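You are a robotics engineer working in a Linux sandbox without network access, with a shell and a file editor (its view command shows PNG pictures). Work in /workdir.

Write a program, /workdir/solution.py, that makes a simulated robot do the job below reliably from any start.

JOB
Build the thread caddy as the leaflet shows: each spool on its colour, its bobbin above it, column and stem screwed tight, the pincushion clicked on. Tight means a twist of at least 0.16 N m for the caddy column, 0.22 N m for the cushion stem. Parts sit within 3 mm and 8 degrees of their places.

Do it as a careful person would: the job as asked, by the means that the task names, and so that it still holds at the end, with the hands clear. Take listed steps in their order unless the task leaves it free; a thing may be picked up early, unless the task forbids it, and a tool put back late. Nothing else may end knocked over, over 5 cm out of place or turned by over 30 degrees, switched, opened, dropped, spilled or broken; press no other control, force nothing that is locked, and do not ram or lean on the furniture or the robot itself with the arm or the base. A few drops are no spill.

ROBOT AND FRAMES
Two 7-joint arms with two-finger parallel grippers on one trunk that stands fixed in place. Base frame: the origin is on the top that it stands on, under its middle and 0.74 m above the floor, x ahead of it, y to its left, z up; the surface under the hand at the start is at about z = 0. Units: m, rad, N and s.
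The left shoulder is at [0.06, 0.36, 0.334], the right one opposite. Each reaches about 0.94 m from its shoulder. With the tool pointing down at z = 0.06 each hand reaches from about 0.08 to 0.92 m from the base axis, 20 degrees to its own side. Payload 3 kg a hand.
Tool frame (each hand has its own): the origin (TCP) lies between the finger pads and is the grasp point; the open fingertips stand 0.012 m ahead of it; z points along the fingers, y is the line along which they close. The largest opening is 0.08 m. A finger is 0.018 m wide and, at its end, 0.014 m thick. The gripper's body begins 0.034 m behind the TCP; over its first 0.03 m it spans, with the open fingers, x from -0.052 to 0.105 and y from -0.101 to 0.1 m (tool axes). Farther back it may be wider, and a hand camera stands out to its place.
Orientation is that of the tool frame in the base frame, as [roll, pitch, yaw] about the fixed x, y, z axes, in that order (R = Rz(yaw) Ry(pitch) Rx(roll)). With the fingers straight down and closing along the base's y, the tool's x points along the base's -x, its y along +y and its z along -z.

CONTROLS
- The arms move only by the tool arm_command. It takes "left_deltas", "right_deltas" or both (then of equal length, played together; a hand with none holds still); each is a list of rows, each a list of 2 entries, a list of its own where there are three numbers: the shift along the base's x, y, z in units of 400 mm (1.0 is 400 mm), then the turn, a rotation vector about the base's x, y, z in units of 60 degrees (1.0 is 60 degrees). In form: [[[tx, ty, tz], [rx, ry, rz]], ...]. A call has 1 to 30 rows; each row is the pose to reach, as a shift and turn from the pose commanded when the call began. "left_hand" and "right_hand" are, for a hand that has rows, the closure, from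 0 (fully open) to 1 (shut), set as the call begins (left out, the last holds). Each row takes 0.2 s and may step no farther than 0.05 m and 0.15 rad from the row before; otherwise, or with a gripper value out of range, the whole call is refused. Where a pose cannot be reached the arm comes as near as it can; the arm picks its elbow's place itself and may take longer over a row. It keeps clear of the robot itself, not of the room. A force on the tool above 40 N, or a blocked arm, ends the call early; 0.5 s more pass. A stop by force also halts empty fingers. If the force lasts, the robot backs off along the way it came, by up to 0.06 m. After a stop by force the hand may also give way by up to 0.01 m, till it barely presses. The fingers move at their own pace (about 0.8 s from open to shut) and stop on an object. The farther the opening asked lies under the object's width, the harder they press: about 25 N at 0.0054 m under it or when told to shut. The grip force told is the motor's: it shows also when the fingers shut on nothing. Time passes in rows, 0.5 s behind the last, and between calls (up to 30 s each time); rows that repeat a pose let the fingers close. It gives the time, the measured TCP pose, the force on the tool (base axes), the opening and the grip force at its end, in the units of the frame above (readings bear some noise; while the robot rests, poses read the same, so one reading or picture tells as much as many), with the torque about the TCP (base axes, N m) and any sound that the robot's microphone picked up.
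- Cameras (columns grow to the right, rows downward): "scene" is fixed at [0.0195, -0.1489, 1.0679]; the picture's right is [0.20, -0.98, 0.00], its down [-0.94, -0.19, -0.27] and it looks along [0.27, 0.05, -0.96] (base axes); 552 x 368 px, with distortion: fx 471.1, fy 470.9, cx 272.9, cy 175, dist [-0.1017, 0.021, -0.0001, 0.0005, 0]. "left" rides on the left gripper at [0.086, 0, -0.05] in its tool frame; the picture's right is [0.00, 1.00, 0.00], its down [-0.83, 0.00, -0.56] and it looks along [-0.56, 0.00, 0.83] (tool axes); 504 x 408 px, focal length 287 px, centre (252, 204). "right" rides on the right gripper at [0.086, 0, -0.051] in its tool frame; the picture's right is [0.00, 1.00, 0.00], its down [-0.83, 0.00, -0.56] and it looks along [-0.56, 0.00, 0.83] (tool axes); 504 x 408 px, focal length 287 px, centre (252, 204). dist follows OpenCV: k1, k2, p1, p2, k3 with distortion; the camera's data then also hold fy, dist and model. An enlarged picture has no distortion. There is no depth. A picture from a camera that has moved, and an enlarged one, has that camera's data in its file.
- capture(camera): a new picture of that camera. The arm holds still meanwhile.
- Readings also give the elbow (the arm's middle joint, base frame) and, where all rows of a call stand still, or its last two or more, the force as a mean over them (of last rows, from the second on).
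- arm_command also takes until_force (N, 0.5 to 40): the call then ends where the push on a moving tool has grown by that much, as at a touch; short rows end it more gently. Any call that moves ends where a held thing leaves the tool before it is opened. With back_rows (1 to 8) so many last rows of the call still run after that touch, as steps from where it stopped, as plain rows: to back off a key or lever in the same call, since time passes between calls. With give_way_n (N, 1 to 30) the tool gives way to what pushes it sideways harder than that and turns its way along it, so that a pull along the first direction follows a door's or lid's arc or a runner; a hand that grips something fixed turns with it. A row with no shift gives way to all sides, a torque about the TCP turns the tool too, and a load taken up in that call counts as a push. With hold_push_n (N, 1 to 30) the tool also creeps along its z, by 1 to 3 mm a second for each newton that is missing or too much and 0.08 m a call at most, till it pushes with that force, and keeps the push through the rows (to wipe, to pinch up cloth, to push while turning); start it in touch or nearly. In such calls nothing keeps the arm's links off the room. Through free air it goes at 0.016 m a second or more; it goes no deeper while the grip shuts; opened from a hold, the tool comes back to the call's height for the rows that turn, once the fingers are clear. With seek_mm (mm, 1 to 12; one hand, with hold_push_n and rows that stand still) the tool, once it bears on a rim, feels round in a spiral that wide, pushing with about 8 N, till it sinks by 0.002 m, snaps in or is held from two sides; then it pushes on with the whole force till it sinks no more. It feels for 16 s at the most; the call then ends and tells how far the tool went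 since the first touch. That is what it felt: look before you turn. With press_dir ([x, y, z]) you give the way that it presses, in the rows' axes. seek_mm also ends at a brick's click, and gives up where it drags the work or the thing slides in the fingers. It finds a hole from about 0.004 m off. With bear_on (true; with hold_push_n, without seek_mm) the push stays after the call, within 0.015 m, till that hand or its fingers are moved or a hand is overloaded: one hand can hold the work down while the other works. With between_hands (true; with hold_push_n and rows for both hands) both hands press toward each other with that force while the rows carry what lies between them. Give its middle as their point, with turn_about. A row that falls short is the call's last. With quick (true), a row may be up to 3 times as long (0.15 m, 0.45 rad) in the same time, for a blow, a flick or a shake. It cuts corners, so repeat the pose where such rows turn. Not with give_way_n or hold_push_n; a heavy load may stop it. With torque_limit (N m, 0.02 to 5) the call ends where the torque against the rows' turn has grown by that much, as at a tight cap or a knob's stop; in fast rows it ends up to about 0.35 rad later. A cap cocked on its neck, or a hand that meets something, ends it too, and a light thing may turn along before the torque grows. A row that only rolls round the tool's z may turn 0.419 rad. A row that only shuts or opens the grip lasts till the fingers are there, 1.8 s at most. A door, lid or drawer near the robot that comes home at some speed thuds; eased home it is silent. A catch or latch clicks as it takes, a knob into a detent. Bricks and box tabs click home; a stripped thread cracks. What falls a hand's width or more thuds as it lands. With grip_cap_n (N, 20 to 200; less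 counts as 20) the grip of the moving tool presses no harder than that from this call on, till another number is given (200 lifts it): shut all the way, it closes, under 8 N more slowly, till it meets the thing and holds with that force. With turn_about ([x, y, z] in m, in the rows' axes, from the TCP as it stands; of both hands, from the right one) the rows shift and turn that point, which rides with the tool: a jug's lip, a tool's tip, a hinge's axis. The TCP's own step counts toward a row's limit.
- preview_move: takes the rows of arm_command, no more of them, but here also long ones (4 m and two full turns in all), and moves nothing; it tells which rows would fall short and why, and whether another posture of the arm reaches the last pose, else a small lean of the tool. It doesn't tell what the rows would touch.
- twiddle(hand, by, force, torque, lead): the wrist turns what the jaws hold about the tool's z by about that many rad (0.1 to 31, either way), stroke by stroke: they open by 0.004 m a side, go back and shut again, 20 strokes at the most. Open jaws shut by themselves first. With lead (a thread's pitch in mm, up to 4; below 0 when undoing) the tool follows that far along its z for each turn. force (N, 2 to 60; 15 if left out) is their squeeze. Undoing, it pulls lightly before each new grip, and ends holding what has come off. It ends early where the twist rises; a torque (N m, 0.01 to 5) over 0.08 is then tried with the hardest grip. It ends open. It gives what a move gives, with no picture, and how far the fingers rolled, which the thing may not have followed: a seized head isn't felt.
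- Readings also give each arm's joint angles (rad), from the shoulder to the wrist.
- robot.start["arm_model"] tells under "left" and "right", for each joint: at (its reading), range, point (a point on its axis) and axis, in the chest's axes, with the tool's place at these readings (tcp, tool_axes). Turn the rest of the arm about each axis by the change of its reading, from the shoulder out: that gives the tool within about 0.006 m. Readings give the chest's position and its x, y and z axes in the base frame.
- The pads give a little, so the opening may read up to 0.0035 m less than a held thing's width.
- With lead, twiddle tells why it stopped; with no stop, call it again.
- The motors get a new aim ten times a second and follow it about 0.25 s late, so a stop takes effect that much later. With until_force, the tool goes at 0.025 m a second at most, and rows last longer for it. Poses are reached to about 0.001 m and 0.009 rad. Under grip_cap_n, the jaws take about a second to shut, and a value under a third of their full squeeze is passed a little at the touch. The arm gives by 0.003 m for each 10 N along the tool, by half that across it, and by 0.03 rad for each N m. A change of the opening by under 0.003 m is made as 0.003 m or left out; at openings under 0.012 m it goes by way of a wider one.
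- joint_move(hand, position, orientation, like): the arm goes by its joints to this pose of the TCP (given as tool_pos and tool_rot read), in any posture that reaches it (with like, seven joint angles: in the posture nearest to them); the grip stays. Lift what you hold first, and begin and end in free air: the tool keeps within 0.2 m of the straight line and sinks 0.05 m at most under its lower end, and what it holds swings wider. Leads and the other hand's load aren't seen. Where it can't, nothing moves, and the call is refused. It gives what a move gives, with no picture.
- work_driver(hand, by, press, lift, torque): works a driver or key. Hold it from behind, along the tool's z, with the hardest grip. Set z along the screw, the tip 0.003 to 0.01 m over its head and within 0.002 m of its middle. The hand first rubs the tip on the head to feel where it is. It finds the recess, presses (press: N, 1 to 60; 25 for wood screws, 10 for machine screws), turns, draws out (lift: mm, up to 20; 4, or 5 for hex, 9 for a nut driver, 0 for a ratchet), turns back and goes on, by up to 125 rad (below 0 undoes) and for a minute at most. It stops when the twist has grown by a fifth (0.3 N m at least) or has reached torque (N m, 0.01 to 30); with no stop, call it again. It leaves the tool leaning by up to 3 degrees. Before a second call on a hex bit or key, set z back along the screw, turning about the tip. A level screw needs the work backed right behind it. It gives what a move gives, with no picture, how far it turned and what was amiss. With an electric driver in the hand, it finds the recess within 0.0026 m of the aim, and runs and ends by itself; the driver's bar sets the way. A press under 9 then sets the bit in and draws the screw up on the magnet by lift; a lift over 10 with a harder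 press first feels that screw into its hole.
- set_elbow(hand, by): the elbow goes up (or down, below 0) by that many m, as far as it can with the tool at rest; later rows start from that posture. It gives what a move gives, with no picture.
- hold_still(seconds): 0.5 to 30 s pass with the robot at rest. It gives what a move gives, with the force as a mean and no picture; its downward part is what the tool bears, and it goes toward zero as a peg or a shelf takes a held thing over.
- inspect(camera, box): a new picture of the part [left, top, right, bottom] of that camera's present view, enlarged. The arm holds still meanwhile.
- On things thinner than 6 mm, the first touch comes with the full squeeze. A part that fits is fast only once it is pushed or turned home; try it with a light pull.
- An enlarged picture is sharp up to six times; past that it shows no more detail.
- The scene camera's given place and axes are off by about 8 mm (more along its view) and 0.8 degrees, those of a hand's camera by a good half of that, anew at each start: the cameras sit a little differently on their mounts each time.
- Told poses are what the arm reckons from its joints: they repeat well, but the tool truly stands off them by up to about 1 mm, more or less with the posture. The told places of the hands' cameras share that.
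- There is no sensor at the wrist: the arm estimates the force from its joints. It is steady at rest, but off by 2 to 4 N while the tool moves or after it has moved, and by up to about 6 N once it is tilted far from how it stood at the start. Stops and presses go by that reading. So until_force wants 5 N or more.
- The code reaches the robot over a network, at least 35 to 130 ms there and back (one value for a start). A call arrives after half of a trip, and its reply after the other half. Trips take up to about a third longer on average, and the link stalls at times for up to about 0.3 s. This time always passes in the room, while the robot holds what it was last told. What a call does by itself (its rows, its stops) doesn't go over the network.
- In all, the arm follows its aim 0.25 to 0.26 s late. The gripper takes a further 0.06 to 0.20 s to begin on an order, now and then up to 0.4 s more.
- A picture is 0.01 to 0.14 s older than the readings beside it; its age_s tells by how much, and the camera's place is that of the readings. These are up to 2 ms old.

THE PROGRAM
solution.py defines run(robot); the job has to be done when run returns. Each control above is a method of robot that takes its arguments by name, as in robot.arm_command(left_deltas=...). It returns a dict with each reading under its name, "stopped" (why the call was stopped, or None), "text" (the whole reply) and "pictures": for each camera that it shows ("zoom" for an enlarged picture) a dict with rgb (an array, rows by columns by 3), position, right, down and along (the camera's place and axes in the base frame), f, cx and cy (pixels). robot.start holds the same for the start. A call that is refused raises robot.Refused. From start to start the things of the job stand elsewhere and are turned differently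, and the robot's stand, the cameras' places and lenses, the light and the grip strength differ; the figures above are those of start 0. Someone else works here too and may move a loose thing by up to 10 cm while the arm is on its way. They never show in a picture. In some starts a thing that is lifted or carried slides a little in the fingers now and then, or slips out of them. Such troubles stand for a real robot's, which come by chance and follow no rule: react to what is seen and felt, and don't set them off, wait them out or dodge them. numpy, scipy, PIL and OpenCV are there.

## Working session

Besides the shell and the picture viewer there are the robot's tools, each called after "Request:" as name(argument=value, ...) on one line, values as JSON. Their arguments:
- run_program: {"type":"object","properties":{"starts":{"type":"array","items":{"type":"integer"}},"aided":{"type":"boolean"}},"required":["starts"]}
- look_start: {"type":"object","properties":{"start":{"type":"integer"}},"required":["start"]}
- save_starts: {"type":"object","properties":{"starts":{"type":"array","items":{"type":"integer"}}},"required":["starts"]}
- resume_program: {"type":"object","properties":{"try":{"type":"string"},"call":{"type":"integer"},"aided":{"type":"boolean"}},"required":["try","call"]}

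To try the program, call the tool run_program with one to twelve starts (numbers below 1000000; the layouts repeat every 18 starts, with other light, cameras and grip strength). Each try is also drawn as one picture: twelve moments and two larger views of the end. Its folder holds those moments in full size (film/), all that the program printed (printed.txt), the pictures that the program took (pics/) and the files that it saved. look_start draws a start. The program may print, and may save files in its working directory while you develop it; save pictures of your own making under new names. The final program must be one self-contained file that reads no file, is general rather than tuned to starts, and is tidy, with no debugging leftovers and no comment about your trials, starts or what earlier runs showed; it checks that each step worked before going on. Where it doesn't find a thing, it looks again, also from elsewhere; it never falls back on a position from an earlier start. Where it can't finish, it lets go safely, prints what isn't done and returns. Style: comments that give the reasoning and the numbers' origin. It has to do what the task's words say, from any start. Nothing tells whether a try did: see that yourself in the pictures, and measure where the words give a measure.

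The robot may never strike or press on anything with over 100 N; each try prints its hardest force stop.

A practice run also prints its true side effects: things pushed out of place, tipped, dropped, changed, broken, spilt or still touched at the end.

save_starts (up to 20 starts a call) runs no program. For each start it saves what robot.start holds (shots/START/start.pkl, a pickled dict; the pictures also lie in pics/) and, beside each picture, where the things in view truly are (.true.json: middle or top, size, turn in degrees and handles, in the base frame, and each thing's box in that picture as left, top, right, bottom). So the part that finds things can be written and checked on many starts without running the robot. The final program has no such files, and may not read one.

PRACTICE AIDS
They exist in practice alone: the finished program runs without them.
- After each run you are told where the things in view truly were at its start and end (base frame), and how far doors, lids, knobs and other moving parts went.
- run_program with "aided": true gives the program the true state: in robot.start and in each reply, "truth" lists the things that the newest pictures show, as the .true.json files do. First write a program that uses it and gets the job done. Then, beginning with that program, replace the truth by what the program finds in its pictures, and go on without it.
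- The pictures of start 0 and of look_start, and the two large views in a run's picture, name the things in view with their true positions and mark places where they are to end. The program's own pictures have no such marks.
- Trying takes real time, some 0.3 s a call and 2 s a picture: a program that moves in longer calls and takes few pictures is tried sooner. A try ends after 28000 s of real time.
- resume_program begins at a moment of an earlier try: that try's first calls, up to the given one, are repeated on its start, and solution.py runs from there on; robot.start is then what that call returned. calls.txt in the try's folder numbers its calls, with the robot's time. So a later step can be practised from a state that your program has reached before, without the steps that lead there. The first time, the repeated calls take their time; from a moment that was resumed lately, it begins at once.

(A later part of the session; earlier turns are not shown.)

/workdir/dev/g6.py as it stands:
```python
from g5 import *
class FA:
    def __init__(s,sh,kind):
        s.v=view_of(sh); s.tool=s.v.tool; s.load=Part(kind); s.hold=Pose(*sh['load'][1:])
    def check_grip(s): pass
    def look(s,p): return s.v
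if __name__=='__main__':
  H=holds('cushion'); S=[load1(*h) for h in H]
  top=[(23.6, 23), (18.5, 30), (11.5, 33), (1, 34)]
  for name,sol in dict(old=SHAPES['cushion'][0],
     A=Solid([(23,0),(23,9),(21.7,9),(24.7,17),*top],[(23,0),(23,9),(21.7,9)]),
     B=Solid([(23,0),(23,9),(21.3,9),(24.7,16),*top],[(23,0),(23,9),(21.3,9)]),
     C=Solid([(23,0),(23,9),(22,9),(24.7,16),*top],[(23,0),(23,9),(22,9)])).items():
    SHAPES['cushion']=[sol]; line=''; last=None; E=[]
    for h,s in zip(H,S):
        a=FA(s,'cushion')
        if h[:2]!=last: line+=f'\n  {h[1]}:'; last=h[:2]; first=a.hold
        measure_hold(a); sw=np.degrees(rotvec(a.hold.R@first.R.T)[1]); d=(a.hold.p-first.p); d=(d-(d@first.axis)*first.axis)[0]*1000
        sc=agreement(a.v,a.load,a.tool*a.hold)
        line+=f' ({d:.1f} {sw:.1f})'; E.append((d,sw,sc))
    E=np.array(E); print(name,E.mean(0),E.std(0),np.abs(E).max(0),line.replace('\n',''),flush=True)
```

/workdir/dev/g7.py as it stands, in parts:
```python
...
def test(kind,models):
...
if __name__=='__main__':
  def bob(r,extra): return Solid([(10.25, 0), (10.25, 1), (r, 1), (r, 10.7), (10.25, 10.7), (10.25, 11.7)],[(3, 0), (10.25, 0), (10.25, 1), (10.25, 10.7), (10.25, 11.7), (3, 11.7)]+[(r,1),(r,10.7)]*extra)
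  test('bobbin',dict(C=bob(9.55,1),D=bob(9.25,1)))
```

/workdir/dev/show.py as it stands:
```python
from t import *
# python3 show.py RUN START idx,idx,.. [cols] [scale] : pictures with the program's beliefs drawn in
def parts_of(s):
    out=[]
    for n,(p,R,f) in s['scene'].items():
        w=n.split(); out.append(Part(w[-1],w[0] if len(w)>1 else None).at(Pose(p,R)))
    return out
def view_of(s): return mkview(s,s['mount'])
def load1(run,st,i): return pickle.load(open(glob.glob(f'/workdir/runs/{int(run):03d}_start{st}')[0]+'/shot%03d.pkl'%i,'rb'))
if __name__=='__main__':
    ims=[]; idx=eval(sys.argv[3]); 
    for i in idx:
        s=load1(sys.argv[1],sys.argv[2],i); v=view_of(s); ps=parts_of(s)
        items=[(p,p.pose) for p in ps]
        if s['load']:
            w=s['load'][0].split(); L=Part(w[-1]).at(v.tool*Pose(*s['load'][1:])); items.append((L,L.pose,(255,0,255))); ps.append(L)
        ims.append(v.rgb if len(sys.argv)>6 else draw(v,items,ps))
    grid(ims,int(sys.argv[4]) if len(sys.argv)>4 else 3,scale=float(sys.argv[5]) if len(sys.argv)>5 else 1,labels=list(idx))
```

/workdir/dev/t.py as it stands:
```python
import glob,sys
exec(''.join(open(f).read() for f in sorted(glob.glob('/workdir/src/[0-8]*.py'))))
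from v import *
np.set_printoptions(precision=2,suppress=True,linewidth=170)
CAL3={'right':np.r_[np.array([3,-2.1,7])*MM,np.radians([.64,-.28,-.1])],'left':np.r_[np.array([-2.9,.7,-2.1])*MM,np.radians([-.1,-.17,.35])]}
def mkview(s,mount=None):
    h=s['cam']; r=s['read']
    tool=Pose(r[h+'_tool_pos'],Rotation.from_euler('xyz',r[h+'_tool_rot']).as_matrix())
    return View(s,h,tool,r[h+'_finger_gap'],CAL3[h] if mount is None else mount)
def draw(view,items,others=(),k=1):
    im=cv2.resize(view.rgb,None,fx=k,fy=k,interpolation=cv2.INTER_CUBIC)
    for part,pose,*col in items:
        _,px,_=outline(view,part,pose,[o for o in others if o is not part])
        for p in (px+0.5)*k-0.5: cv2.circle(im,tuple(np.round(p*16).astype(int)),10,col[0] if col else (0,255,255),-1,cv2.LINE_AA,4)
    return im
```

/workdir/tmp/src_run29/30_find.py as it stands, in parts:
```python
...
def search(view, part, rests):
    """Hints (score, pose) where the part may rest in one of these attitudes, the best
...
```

View /workdir/tmp/a.png

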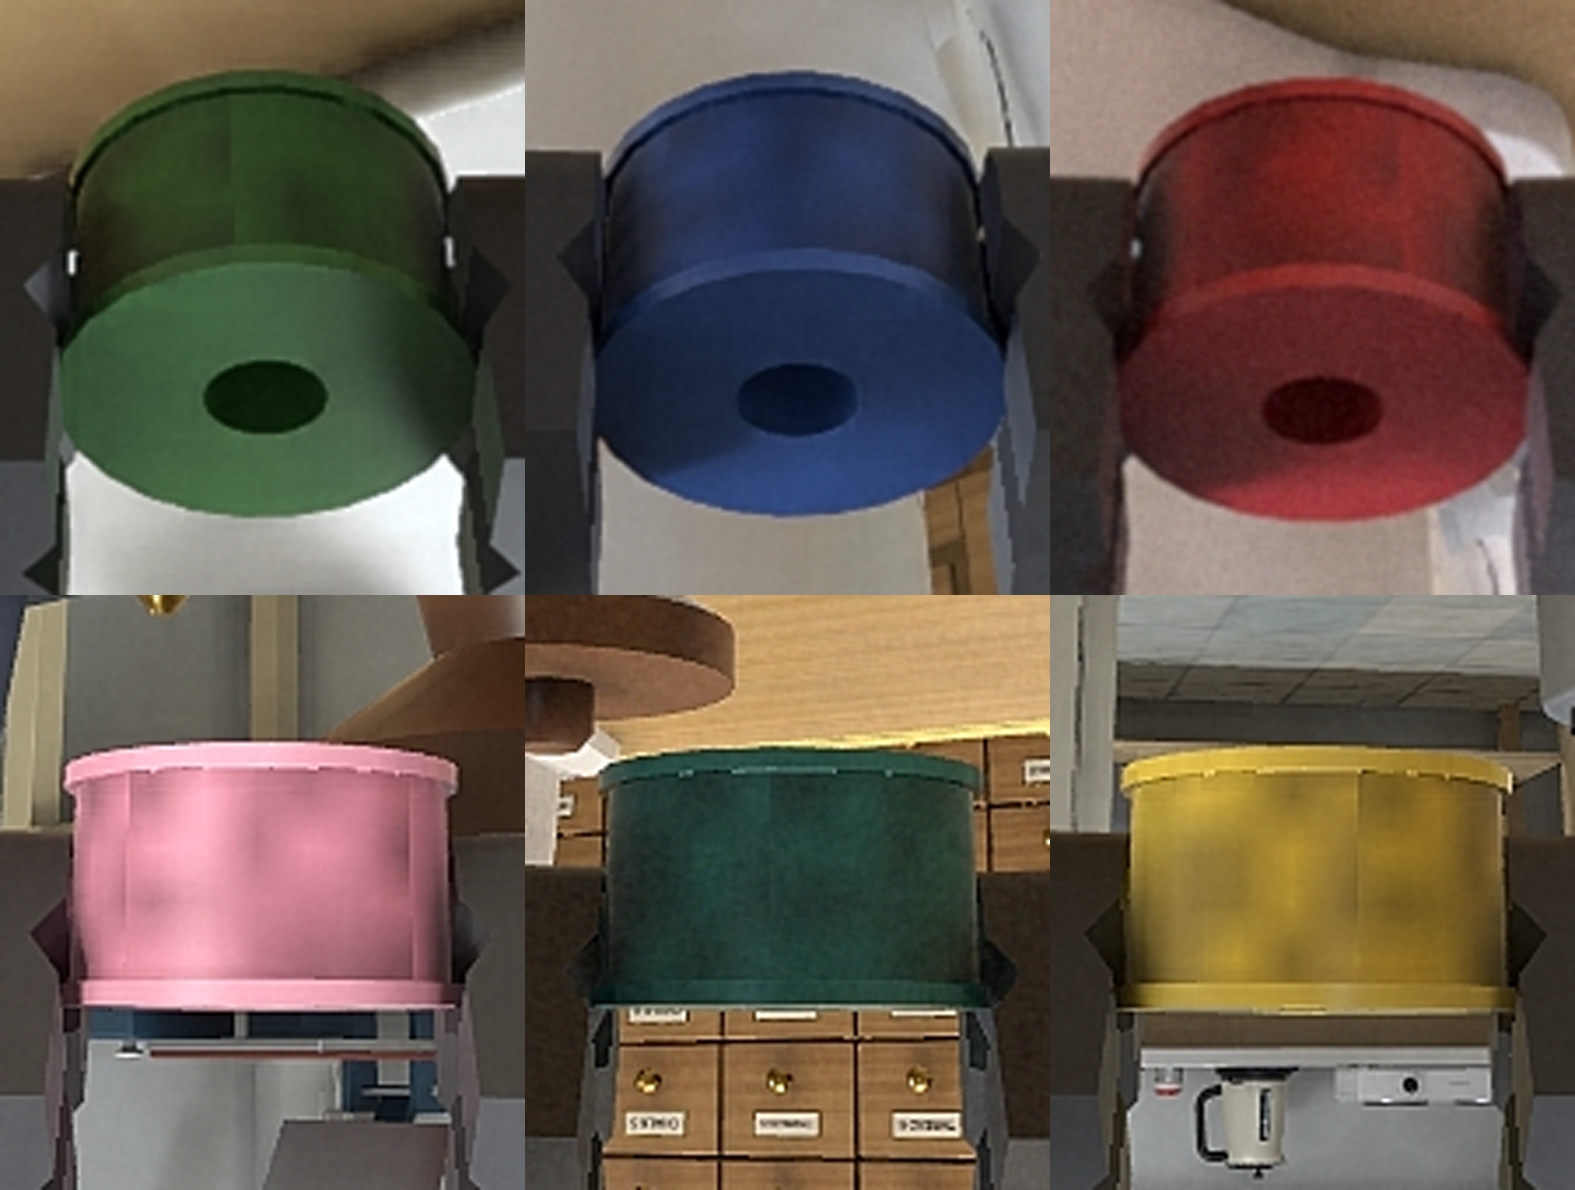

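```bash
cd /workdir/dev; sed -i "s/dict(C=bob(9.55,1),D=bob(9.25,1))/dict(E=bob(9.55,1))/; s/\[(r,1),(r,10.7)\]\*extra/[(r,1)]*extra/" g7.py; OMP_NUM_THREADS=1 timeout 300 python g7.py; OMP_NUM_THREADS=1 timeout 270 python - <<'E'
from g7 import *
for k in ('column','stem','tier'): test(k,dict(old=None))
E
```

```text
172
E median [ 0.13 -0.08  0.86] std [0.4  0.71 0.06] q90 [0.59 0.75 0.91] min sc 0.574684343969397 
   (29, 70, 153) pink bobbin (1.4 1.0 -4.4)
   (27, 43, 62) teal bobbin (1.5 0.7 -5.0)
   (27, 45, 64) teal bobbin (-1.9 -1.2 0.2)
20
old median [0.72 0.58 0.72] std [1.64 0.47 0.04] q90 [1.41 0.78 0.78] min sc 0.6526382826064467 
   (29, 55, 21) column (-6.5 -6.9 -1.5)
   (29, 63, 20) column (1.4 0.7 0.6)
   (29, 69, 20) column (1.4 1.1 0.3)
20
old median [0.27 0.01 0.69] std [0.39 0.25 0.06] q90 [0.72 0.27 0.75] min sc 0.524198686265206 
20
old median [-0.11 -0.1   0.88] std [0.89 0.77 0.06] q90 [0.63 0.35 0.92] min sc 0.7372762256769803 
   (29, 59, 115) tier (-4.0 -3.1 -3.6)
```

```bash
cd /workdir/dev; OMP_NUM_THREADS=1 timeout 500 python - <<'E'
from g7 import *
test('spool',dict(old=None))
E
cat ../tmp/g4a.txt; python sm.py 29 | cut -c1-260 | head -80
```

```text
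177
old median [0.08 0.06 0.81] std [0.58 0.92 0.05] q90 [0.62 0.32 0.86] min sc 0.5293850913631588 
   (27, 40, 237) pink spool (-2.4 0.1 1.7)
   (27, 40, 263) blue spool (-5.3 1.2 -11.8)
   (27, 45, 36) green spool (-1.5 0.3 0.3)
 0.42   .    .    .    .    .    .   XX   4.2h 2.9h 3.5h 4.0h 3.4h 3.8h
 0.33   .    .    .    .    .    .   XX   3.1h 3.0h 3.3h 3.3h 3.3h 4.2h
 0.24   .    .    .    .    .    .   3.2h 3.3h 3.0h 3.4h 3.1h 3.6h  .  
 0.15  3.3h  .    .    .    .   4.8b 2.0b  .   3.2h  .    .    .    .  
 0.06  3.1h 4.9h 4.8h  .    .    .    .    .   2.9h 3.1h  .    .    .  
-0.03  2.8h  .   5.1h 3.3b  .    .    .    .    .   3.0h 2.6b  .    .  
-0.12  3.3h 5.1h XX   4.1h 6.1b 3.6h XX   3.4h 4.8h  .   3.8h XX   7.5b
-0.21  4.0h 7.1b  .    .   4.4h 1.7b XX   3.2h 1.4b XX    .    .   8.9b
-0.30  2.8h XX    .    .   XX   XX    .    .   XX   XX    .    .   XX  
## 029_start55
column         256s L0.78 H0.77/4 A0.91/1 S  -                  feel 0.1 -0.5 1.0 Fxy 4 Fz 7 N:l 0.72 N:l 0.73   
teal spool      41s L0.78 H0.75/3 A0.74/1 S0.86 0.4 -0.0 0.2    feel 0.0 0.3 0.1 -0.1 Fxy 2 Fz 2 N:r 0.84   
green spool    186s L0.62 H0.54/5 A0.81/2 S0.79 0.7 0.1 -0.1    feel 0.1 0.5 -0.2 0.2 -0.0 1.9 -0.5 -0.0 Fxy 4 Fz 5 [:r 1.33 N:l 1.69   !
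yellow spool    31s L0.78 H0.75/3 A0.81/1 S0.92 0.2 -0.5 0.6    feel -0.7 0.4 -0.2 -0.0 Fxy 3 Fz 4 N:l 1.10   
orange spool    50s L0.75 H0.72/3 A0.81/1 S0.90 0.7 1.1 1.2     feel 0.1 -0.3 0.1 0.4 Fxy 2 Fz 4 N:r 0.90   
red spool       37s L0.81 H0.74/3 A0.73/1 S0.93 -0.5 0.5 0.3    feel -0.0 0.2 -0.3 0.5 Fxy 2 Fz 3 N:r 1.07   
teal bobbin     34s L0.92 H0.90/3 A0.79/1 S0.94 0.0 -0.4 0.1    feel 0.0 0.3 0.0 0.1 Fxy 7 Fz 3 N:l 2.51   
green bobbin    32s L0.82 H0.87/3 A0.69/1 S0.84 0.1 -0.1 0.2    feel -0.4 -0.1 0.3 0.4 Fxy 4 Fz 4 N:l 0.87   
yellow bobbin  117s L0.57 H0.89/3 A0.76/2 S0.81 0.3 0.3 0.7     feel 0.1 -0.0 -0.1 -0.3 -0.2 Fxy 5 Fz 4 N:l 0.98   !
orange bobbin   28s L0.86 H0.87/3 A0.76/1 S0.79 0.5 0.2 0.8     feel -0.6 -0.3 0.6 0.3 Fxy 4 Fz 4 N:l 0.72   
red bobbin      41s L0.75 H0.86/3 A0.72/1 S0.78 -0.6 0.1 0.3    feel -0.1 0.4 0.2 -0.0 Fxy 2 Fz 3 N:r 1.00   
tier            44s L0.90 H0.85/3 A0.75/1 S0.86 0.4 0.0 0.3     feel -0.2 0.1 0.2 0.7 Fxy 4 Fz 4 N:l 0.20   
stem           183s L0.75 H0.49/4 A0.86/2 S  -                  feel 0.3 0.2 4.1 3.7 Fxy 4 Fz 7 N:r 0.20   
pink spool      37s L0.74 H0.76/3 A0.82/1 S0.90 0.1 0.1 0.5     feel 0.0 -0.2 -0.0 -0.0 Fxy 2 Fz 3 N:r 1.24   
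purple spool    40s L0.64 H0.83/3 A0.83/1 S0.93 0.1 0.0 0.1     feel 0.7 -0.2 0.1 -0.1 Fxy 3 Fz 3 N:r 1.31   
blue spool      35s L0.75 H0.78/3 A0.86/1 S0.91 0.2 0.2 1.0     feel 0.1 -0.0 -0.1 -0.0 Fxy 2 Fz 3 N:r 1.30   
pink bobbin     33s L0.79 H0.84/3 A0.61/1 S0.86 -0.2 -0.7 1.2   feel 0.1 0.3 -0.1 0.4 Fxy 3 Fz 4 N:r 0.96   
purple bobbin   30s L0.79 H0.80/3 A0.76/1 S0.84 0.3 -0.1 1.1    feel -0.2 -0.0 0.6 0.5 Fxy 2 Fz 4 N:r 0.79   
blue bobbin     41s L0.81 H0.85/3 A0.71/1 S0.82 -0.4 0.0 1.7    feel -0.3 0.1 0.6 1.3 Fxy 2 Fz 4 N:r 1.08 REF1  
cushion         61s L0.91 H0.82/3 A0.68/1 S  -                  feel 0.9 0.1 0.3 Fxy 9 Fz 24 N:l 0.47  snap 
## 029_start57
column         261s L0.77 H0.77/3 A0.91/1 S  -                  feel -0.4 -0.2 1.2 Fxy 6 Fz 6 N:l 0.72   
teal spool      38s L0.79 H0.80/3 A0.77/1 S0.84 -0.0 0.2 0.4    feel -0.4 -0.3 -0.4 0.3 Fxy 4 Fz 2 N:r 0.75   
green spool     30s L0.78 H0.83/3 A0.77/1 S0.78 0.3 0.6 0.4     feel -0.0 -0.5 -0.1 0.4 Fxy 3 Fz 2 N:r 0.77   
yellow spool    38s L0.68 H0.75/3 A0.84/1 S0.84 0.6 0.3 -0.0    feel 0.1 0.3 0.2 0.2 Fxy 2 Fz 1 N:l 1.13   
orange spool    43s L0.78 H0.75/3 A0.80/1 S0.79 -0.0 0.9 0.4    feel 0.1 -0.1 0.0 0.8 Fxy 4 Fz 4 N:r 0.84   
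red spool       38s L0.84 H0.78/3 A0.74/1 S0.92 0.2 0.4 0.3     feel 0.0 -0.8 -0.4 0.1 Fxy 4 Fz 2 N:r 1.13   
teal bobbin     33s L0.84 H0.87/3 A0.76/1 S0.87 0.3 0.2 0.5     feel 0.0 -0.2 -0.1 0.3 Fxy 3 Fz 2 N:r 1.02   
green bobbin    35s L0.82 H0.86/3 A0.71/1 S0.86 -0.0 -0.6 -0.2  feel 0.1 0.3 0.2 0.2 Fxy 3 Fz 1 N:l 0.85   
yellow bobbin   32s L0.89 H0.79/3 A0.78/1 S0.88 0.0 0.2 0.4     feel -0.0 -0.2 0.2 -0.1 Fxy 2 Fz 0 N:l 1.17   
orange bobbin   31s L0.85 H0.89/3 A0.74/1 S0.78 0.3 -0.0 0.1    feel -0.7 0.0 0.2 0.2 Fxy 2 Fz 1 N:l 0.69   
red bobbin      69s L0.77 H0.78/5 A0.73/1 S0.81 -0.0 0.5 0.1    feel 0.3 -0.1 0.3 0.4 0.1 -0.4 -0.4 0.3 Fxy 4 Fz 2 [:r 0.23 N:r 0.61   
tier            47s L0.93 H0.86/3 A0.75/1 S0.91 0.2 -0.3 0.0    feel -0.4 -0.1 0.5 0.5 Fxy 3 Fz 0 N:l 0.20   
stem           170s L0.74 H0.60/3 A0.87/1 S  -                  feel -0.0 -0.4 3.1 Fxy 3 Fz 5 N:r 0.20   
pink spool      29s L0.79 H0.75/3 A0.73/1 S0.87 -0.6 0.5 -0.4   feel 0.1 -0.1 0.2 -0.1 Fxy 4 Fz 2 N:r 1.11   
purple spool    34s L0.76 H0.81/3 A0.74/1 S0.93 0.1 0.2 0.1     feel 0.6 0.0 0.2 0.2 Fxy 4 Fz 2 N:r 1.22   
blue spool      34s L0.78 H0.83/3 A0.71/1 S0.89 0.1 0.0 0.2     feel -0.1 -0.3 -0.5 -0.1 Fxy 4 Fz 2 N:r 1.18   
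pink bobbin     25s L0.74 H0.89/3 A0.76/1 S0.81 -0.3 0.7 0.5    feel -0.2 0.2 -0.5 0.7 Fxy 4 Fz 2 N:r 0.98   
purple bobbin   35s L0.83 H0.86/3 A0.67/1 S0.83 -0.3 -0.2 0.6   feel 0.1 0.0 -0.2 0.4 Fxy 3 Fz 2 N:r 1.08   
blue bobbin     34s L0.85 H0.89/3 A0.74/1 S0.83 -0.5 0.2 0.3    feel -0.0 0.2 -0.1 0.1 Fxy 4 Fz 1 N:r 1.05   
cushion         51s L0.92 H0.88/3 A0.70/1 S  -                  feel 0.1 -0.5 0.9 Fxy 9 Fz 23 N:l 0.47  snap 
## 029_start58
column         272s L0.61 H0.65/3 A0.92/1 S  -                  feel -0.1 -0.4 0.4 0.3 -0.2 Fxy 5 Fz 6 N:l 1.31   
teal spool      33s L0.80 H0.80/3 A0.82/1 S0.83 -0.2 0.3 0.0    feel 0.4 -0.1 -0.2 0.2 Fxy 3 Fz -0 N:r 0.96   
green spool     34s L0.80 H0.77/3 A0.79/1 S0.94 0.1 0.1 0.2     feel 0.8 -0.4 -0.0 0.4 Fxy 3 Fz 1 N:r 1.07   
yellow spool    39s L0.78 H0.74/3 A0.83/1 S0.90 0.2 -0.3 0.4    feel -0.2 0.2 -0.1 0.5 Fxy 4 Fz 4 N:l 1.21   
orange spool    45s L0.77 H0.78/3 A0.81/1 S0.91 0.1 -0.1 0.1    feel 0.7 0.2 0.9 0.2 Fxy 4 Fz 3 N:r 1.14 REF1  
red spool       34s L0.79 H0.78/3 A0.79/1 S0.85 -0.4 0.1 0.1    feel -0.0 0.4 -0.0 -0.0 Fxy 2 Fz -1 N:r 1.66   
teal bobbin     89s L0.77 H0.74/5 A0.69/1 S0.89 0.1 0.0 0.3     feel -0.0 -0.3 -0.4 0.3 0.4 0.2 0.1 0.2 Fxy 3 Fz 4 [:l 0.85 N:r 0.67   
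green bobbin   268s L0.84 H0.86/19 A0.78/13 S0.87 -0.4 -0.4 0.1   feel 0.3 0.3 2.5 2.5 2.8 4.5 4.0 3.9 Fxy 4 Fz 6 N:r 0.62 N:r 0.62 N:r 0.62 REF1  !!
yellow bobbin   39s L0.71 H0.61/3 A0.72/1 S0.81 0.9 0.3 0.5     feel -0.5 -0.6 -0.1 0.1 Fxy 4 Fz 3 N:l 1.24   
orange bobbin   44s L0.89 H0.86/3 A0.71/1 S0.82 0.5 -0.2 0.3    feel -0.1 -0.2 0.3 0.1 Fxy 4 Fz 2 N:r 0.61   
red bobbin     139s L0.71 H0.67/7 A0.70/1 S0.85 0.1 0.1 0.2     feel 0.3 0.9 -0.4 0.3 -0.4 -0.1 0.2 0.6 Fxy 4 Fz 4 [:r 0.84 [:l 1.26 N:r 0.62   
tier            50s L0.94 H0.90/3 A0.67/1 S0.92 0.4 -0.2 -0.5   feel 0.7 0.6 0.2 0.3 Fxy 3 Fz -0 N:r 0.20   
stem           173s L0.78 H0.63/3 A0.87/1 S  -                  feel 0.1 -0.2 2.8 Fxy 3 Fz 5 N:r 0.20   
pink spool      34s L0.79 H0.79/3 A0.69/1 S0.89 0.2 -0.1 0.5    feel 0.4 -0.2 0.4 0.4 Fxy 3 Fz -0 N:r 1.18   
purple spool    39s L0.79 H0.71/3 A0.75/1 S0.89 0.3 -0.1 0.1    feel 0.9 -0.0 0.0 0.1 Fxy 4 Fz 3 N:l 1.34   
blue spool      83s L0.80 H0.77/5 A0.78/1 S0.93 0.7 0.2 0.1     feel 0.3 -0.3 0.2 0.4 -0.4 0.4 -0.4 0.0 Fxy 4 Fz 4 [:l 0.75 N:r 3.42   
pink bobbin     30s L0.78 H0.81/3 A0.75/1 S0.94 0.2 0.3 1.5     feel -0.3 -0.3 0.2 1.1 Fxy 3 Fz 6 N:l 2.88   
purple bobbin   30s L0.94 H0.92/3 A0.74/1 S0.94 0.2 -0.2 1.3    feel 0.1 -0.6 -0.1 1.5 Fxy 4 Fz 9 N:l 1.91   
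blue bobbin     35s L0.86 H0.89/3 A0.77/1 S0.90 0.4 0.0 0.7     feel -0.7 0.3 -0.3 0.0 Fxy 4 Fz 2 N:r 3.73   
cushion        115s L0.90 H0.74/3 A0.71/2 S  -                  feel 0.1 -0.2 0.3 Fxy 4 Fz 25 N:l 1.22  snap !
## 029_start59
column         267s L0.77 H0.78/3 A0.91/1 S  -                  feel -0.8 -0.1 1.8 Fxy 5 Fz 4 N:l 0.33   
teal spool      43s L0.82 H0.83/3 A0.80/1 S0.87 0.3 -0.4 0.6    feel 0.2 0.1 0.3 0.7 Fxy 5 Fz 3 N:r 0.73   
green spool    111s L0.76 H0.82/3 A0.79/2 S0.75 0.2 0.5 1.0     feel 0.5 0.6 0.0 0.1 1.1 Fxy 4 Fz 4 N:r 0.78   !
yellow spool    33s L0.81 H0.79/3 A0.82/1 S0.91 0.0 0.1 0.3     feel -0.1 0.3 0.3 0.5 Fxy 3 Fz 2 N:r 1.11   
orange spool    43s L0.78 H0.75/3 A0.82/1 S0.79 0.3 0.3 0.9     feel 0.2 -0.3 0.4 1.1 Fxy 3 Fz 4 N:r 0.91   
red spool       45s L0.80 H0.84/3 A0.79/1 S0.79 -0.6 0.1 -0.1   feel 0.3 0.1 0.2 -0.2 Fxy 3 Fz 3 N:l 2.73   
teal bobbin     97s L0.83 H0.84/5 A0.71/1 S0.94 -0.1 -0.2 -0.3  feel -0.1 0.5 0.2 1.1 0.5 -0.1 -0.4 0.4 Fxy 4 Fz 4 [:r 0.36 N:r 1.22   !
green bobbin    44s L0.83 H0.87/3 A0.69/1 S0.84 -0.1 -0.1 0.8   feel 0.3 0.6 -0.2 0.5 Fxy 3 Fz 6 N:l 0.67   
yellow bobbin   33s L0.79 H0.87/3 A0.79/1 S0.80 0.1 -0.3 0.5    feel 0.2 -0.5 0.4 -0.1 Fxy 3 Fz 3 N:l 1.04   
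orange bobbin   30s L0.86 H0.92/3 A0.78/1 S0.80 -0.1 -0.1 0.4   feel -0.0 -0.6 -0.6 0.3 Fxy 2 Fz 3 N:l 0.62   
red bobbin      41s L0.86 H0.90/3 A0.72/1 S0.80 -0.6 0.5 0.1    feel 0.3 -0.2 0.1 0.2 Fxy 3 Fz 3 N:r 0.61   
tier            50s L0.93 H0.91/4 A0.72/1 S0.93 0.5 0.2 -0.2    feel 0.1 0.1 -0.1 -0.3 Fxy 3 Fz 2 N:l 0.20 N:l 0.20   
stem           165s L0.76 H0.69/3 A0.89/1 S  -                  feel 0.1 0.0 3.1 Fxy 3 Fz 6 N:r 0.20   
pink spool      30s L0.74 H0.81/3 A0.87/1 S0.87 -0.4 -0.3 -0.1  feel 0.1 0.1 0.0 0.6 Fxy 3 Fz 2 N:r 1.16   
purple spool   301s L0.80 H  - /0 A0.71/1 S  -                  feel -0.2 -0.3 Fxy 4 Fz 3    !!!!!!
## 029_start62Exception ignored on flushing sys.stdout:
BrokenPipeError: [Errno 32] Broken pipe
```

```bash
cd /workdir/dev; for k in column stem cushion tier; do echo $k; for r in 24 25 26 27 28 29; do python sm.py $r 2>/dev/null | grep "^$k" | sed -E 's/.*feel [-0-9.]+ [-0-9.]+ //; s/ Fxy.*//' | tr '\n' '|'; done; echo; done; awk '/====  stem/,/twidd/' ../runs/029_start55/log.txt | grep -v " joint \|^     [a-z]" | cut -c1-140
```

```text
column
1.4|1.4|2.2|1.1|0.8|1.4|0.2 -0.2|0.5 -0.2 -0.2|1.2|2.3|1.3|1.4|0.7 -0.1 -0.3|-0.0 -0.1 0.9 0.1 0.4|0.3 0.7 0.1|2.0 0.0 0.0|2.3 0.1 -0.8|1.4|1.0|1.2|0.4 0.3 -0.2|1.8|1.2 0.7 0.8|1.8 -0.1 0.1|0.2 0.3 -0.1|1.2|0.6|1.0|1.4 -0.3 0.2|1.3 0.4 -0.2|
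stem
2.6|3.2|3.4|2.9 -0.2|0.0 0.4 0.1 -0.1|2.9 0.1|Fxy 4 Fz 6  REF2  !!!!!!!|3.0 0.5 -0.0|2.2 -0.6|-0.6 -0.2|3.2|2.9 -0.0|0.1 -0.7|3.0|2.9|3.2|2.9|3.0|3.4|3.0|3.0|4.1 3.7|3.1|2.8|3.1|2.9|2.9|5.9 2.3 0.3 -0.3|3.2|3.0|3.0|2.6|2.8|
cushion
1.2|0.2|0.2|1.3|0.6|0.0|0.6|0.5|0.3|0.0|0.4|0.3|0.9|0.3|0.9|0.6|7.2 6.9 8.4 6.7 5.7 6.5|1.1|0.3|1.1|0.6|0.5|
tier
-0.2 0.1|0.2 0.5|-0.1 0.2|-0.5 0.7|0.1 -0.3|-0.4 0.3|-0.1 0.1|-0.1 0.4|-0.4 0.1|0.5 0.5|0.5 0.1|-0.1 0.6|-0.3 0.2 -0.3 0.1|-0.3 -0.1|-0.1 -0.1 0.3|-1.0 -0.3|-0.5 0.1|0.2 0.7|0.5 0.5|0.2 0.3|-0.1 -0.3|0.1 0.5|0.4 0.2|0.8 0.3|-0.4 0.2|-0.2 -0.2|-0.1 0.6|-0.1 0.5|0.3 0.2|
====  stem
  wall 2052 cpu 174
  PLAN stem ('stem', 'r 0.20 hd   10 p 0.00 d0', 'r 0.20 hd    2 p 0.00 d0', 'None') 0.9s
  c551 t964 r arm_c {'right_hand': 0.275} -> [ 246.9 -791.1  712.5] gap 58.2 F[ 0.7 -0.4  1.8] g0  
  shot 131 f 802
  LOCATE 0.82 stem [430.0 -84.9 4.7 | ax -0.0 0.0 | yaw 2.6]
  c556 t972 r arm_c {'until_force': 7} -> [430.4 -84.3 116. ] gap 58.2 F[-1.1 -0.8  2. ] g0  
  FEEL left 0.3
  shot 132 f 470
  LOCATE 0.75 stem [429.8 -85.0 4.9 | ax -0.0 0.0 | yaw 2.6]
  c558 t973 r arm_c  -> [430.3 -85.3 107.8] gap 58.2 F[-0.6 -1.   3. ] g0  
  c559 t974 r arm_c  -> [429.7 -84.4 107.7] gap 58.2 F[-0.7 -1.4  1.9] g0  
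  c560 t975 r arm_c  -> [429.7 -84.5 107.7] gap 58.2 F[-0.8 -1.5  1.9] g0  
  c561 t975 r arm_c  -> [429.3 -86.  107.8] gap 58.2 F[-0.1 -0.8  0.7] g0  
  c562 t977 r arm_c {'until_force': 7} -> [430.  -84.8  83.1] gap 58.2 F[ 0.1 -1.5  1.4] g0  
  FEEL left 0.2
  c563 t979 r arm_c {'right_hand': 1.0} -> [430.  -85.   83.2] gap 46.3 F[ 0.1 -1.5  1.5] g40  
  c564 t980 r arm_c  -> [429.5 -85.7 182.9] gap 46.3 F[-0.7 -1.7  1.1] g40  
  shot 133 f 376
  HOLD 0.68 [0.14 0.29 78.17 | sw 0.1 side -0.4]
  DEST None r 0.20 hd   32 p -0.00 d0
  shot 134 f 375
  HOLD 0.56 [-0.98 0.66 77.66 | sw 1.3 side -0.5]
  LOOKOUT [-10.    17.32   0.  ]
  c571 t988 r arm_c  -> [299.1 122.2 245.7] gap 46.3 F[ 1.3 -1.9  0.9] g40  
  shot 135 f 374
  HOLD 0.49 [0.28 0.53 77.23 | sw 0.3 side -0.6]
  shot 136 f 790
  ANCHOR 0.88 [309.6 105.1 111.0 | ax 0.0 0.0 | yaw -5.5]
  c574 t991 r arm_c  -> [309.5 105.3 245.9] gap 46.3 F[ 0.4 -1.6  0.2] g40  
  c576 t992 r arm_c  -> [309.9 105.7 225.3] gap 46.3 F[-1.3 -1.   2.2] g40  
  c577 t994 r arm_c {'until_force': 7} -> [309.2 105.2 220.3] gap 46.3 F[-0.4 -1.5  2.6] g39  stopped in row 7 (right hand): the force on th
  c578 t995 r arm_c {'until_force': 7} -> [309.2 105.2 220.3] gap 46.3 F[-0.2 -1.8  1.7] g40  stopped in row 3 (right hand): the force on th
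  FEEL left 4.1
  c579 t997 r arm_c  -> [310.3 105.5 247.2] gap 46.3 F[-0.7 -1.4 -0.4] g39  
  LOOKOUT [-10.    17.32   0.  ]
  c581 t998 r arm_c  -> [299.4 123.2 246.7] gap 46.3 F[-0.6 -2.4  1.6] g40  
  shot 137 f 369
  HOLD 0.56 [-0.26 0.48 77.68 | sw 1.2 side -0.8]
  shot 138 f 775
  ANCHOR 0.86 [308.7 100.7 111.0 | ax 0.0 0.0 | yaw -5.2]
  c584 t1001 r arm_c  -> [309.3 101.4 247.5] gap 46.3 F[ 0.6 -1.5  0. ] g40  
  c586 t1002 r arm_c  -> [309.1 101.9 225.3] gap 46.3 F[ 0.3 -1.8  1.7] g40  
  c587 t1002 r arm_c  -> [309.1 101.8 225.4] gap 46.3 F[ 0.3 -1.8  1.6] g40  
  c588 t1003 r arm_c  -> [310.2 102.3 225.3] gap 46.3 F[-0.2 -1.4  2.4] g40  
  c589 t1004 r arm_c  -> [310.1 102.3 225.4] gap 46.3 F[-0.2 -1.3  2.4] g40  
  c590 t1006 r arm_c {'until_force': 7} -> [309.2 101.9 220.3] gap 46.3 F[-3.3 -2.3  2.9] g40  stopped in row 6 (right hand): the force on t
  c591 t1007 r arm_c {'until_force': 7} -> [309.1 101.8 220.3] gap 46.3 F[-1.1 -0.9  2.6] g40  stopped in row 3 (right hand): the force on t
  FEEL left 3.7
  c592 t1010 r arm_c {'hold_push_n': 6} -> [309.1 102.  220.3] gap 46.3 F[-2.2 -2.2  6.8] g40  
  c593 t1076 r twidd {'by': 30, 'force': 20, 'torque': 0.28, 'lead': 1.25} -> [308.7 102.2 218.5] gap 70.5 F[-0.4 -2.   0.5] g0  
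```

```bash
cd /workdir/dev; for r in 26 27 28 29; do python sm.py $r 2>/dev/null; done > ../tmp/sm.txt; python - <<'E'
import re,collections
D=collections.defaultdict(list); st=''
for l in open('/workdir/tmp/sm.txt'):
    if l.startswith('##'): st=l.split('start')[1].strip(); continue
    k=l[:14].split()[-1] if l.strip() else ''
    for t in 'LHAS':
        m=re.search(' '+t+r'(-?\d\.\d\d)',l)
        if m: D[k,t].append((float(m.group(1)),st))
for k in sorted(D): print(k,len(D[k]),' '.join(f'{v}/{s}' for v,s in sorted(D[k])[:9]))
E
OMP_NUM_THREADS=1 python show.py 29 55 "[134,135,136,138]" 2 1.4
```

```text
('bobbin', 'A') 157 0.61/55 0.63/43 0.64/62 0.65/53 0.66/45 0.66/62 0.66/70 0.67/46 0.67/57
('bobbin', 'H') 157 0.58/40 0.61/58 0.62/70 0.65/40 0.65/43 0.67/58 0.69/43 0.7/42 0.71/62
('bobbin', 'L') 157 0.56/40 0.57/55 0.58/42 0.69/69 0.7/40 0.71/58 0.71/58 0.71/67 0.71/70
('bobbin', 'S') 157 0.7/38 0.72/67 0.73/69 0.75/46 0.75/70 0.77/36 0.77/43 0.77/45 0.77/67
('column', 'A') 20 0.89/43 0.89/62 0.9/53 0.91/42 0.91/55 0.91/57 0.91/59 0.91/63 0.91/68
('column', 'H') 20 0.57/53 0.65/58 0.67/63 0.67/68 0.68/69 0.69/66 0.7/36 0.71/38 0.71/45
('column', 'L') 20 0.56/40 0.57/46 0.58/43 0.58/63 0.59/45 0.6/42 0.6/69 0.61/58 0.61/62
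('cushion', 'A') 19 0.63/70 0.65/46 0.66/67 0.67/38 0.67/43 0.68/55 0.69/66 0.69/69 0.7/57
('cushion', 'H') 19 0.71/43 0.74/58 0.76/46 0.81/69 0.82/40 0.82/55 0.84/38 0.84/67 0.85/36
('cushion', 'L') 19 0.75/62 0.77/38 0.78/42 0.8/53 0.81/65 0.88/40 0.89/66 0.9/36 0.9/58
('spool', 'A') 159 0.68/66 0.69/58 0.69/62 0.7/65 0.71/36 0.71/36 0.71/43 0.71/57 0.71/59
('spool', 'H') 158 0.54/55 0.59/36 0.68/40 0.7/68 0.71/45 0.71/58 0.72/40 0.72/46 0.72/55
('spool', 'L') 159 0.57/65 0.62/55 0.64/55 0.66/40 0.68/57 0.69/66 0.69/68 0.7/46 0.72/62
('spool', 'S') 158 0.75/59 0.77/40 0.78/57 0.79/38 0.79/55 0.79/57 0.79/59 0.79/59 0.8/40
('stem', 'A') 20 0.84/40 0.86/46 0.86/55 0.86/66 0.87/57 0.87/58 0.87/67 0.88/45 0.88/62
('stem', 'H') 20 0.49/55 0.6/57 0.62/43 0.62/68 0.63/58 0.63/62 0.64/53 0.65/42 0.65/70
('stem', 'L') 20 0.74/57 0.75/36 0.75/40 0.75/55 0.75/65 0.76/42 0.76/45 0.76/59 0.76/62
('tier', 'A') 20 0.67/58 0.7/36 0.7/42 0.7/45 0.71/40 0.71/53 0.71/62 0.72/59 0.72/65
('tier', 'H') 20 0.73/69 0.74/46 0.76/63 0.77/36 0.79/42 0.82/45 0.85/55 0.85/67 0.86/57
('tier', 'L') 20 0.88/46 0.88/63 0.89/36 0.89/42 0.89/45 0.89/67 0.9/55 0.91/69 0.92/38
('tier', 'S') 20 0.84/42 0.84/45 0.84/46 0.86/36 0.86/55 0.86/67 0.87/63 0.87/65 0.88/69
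```

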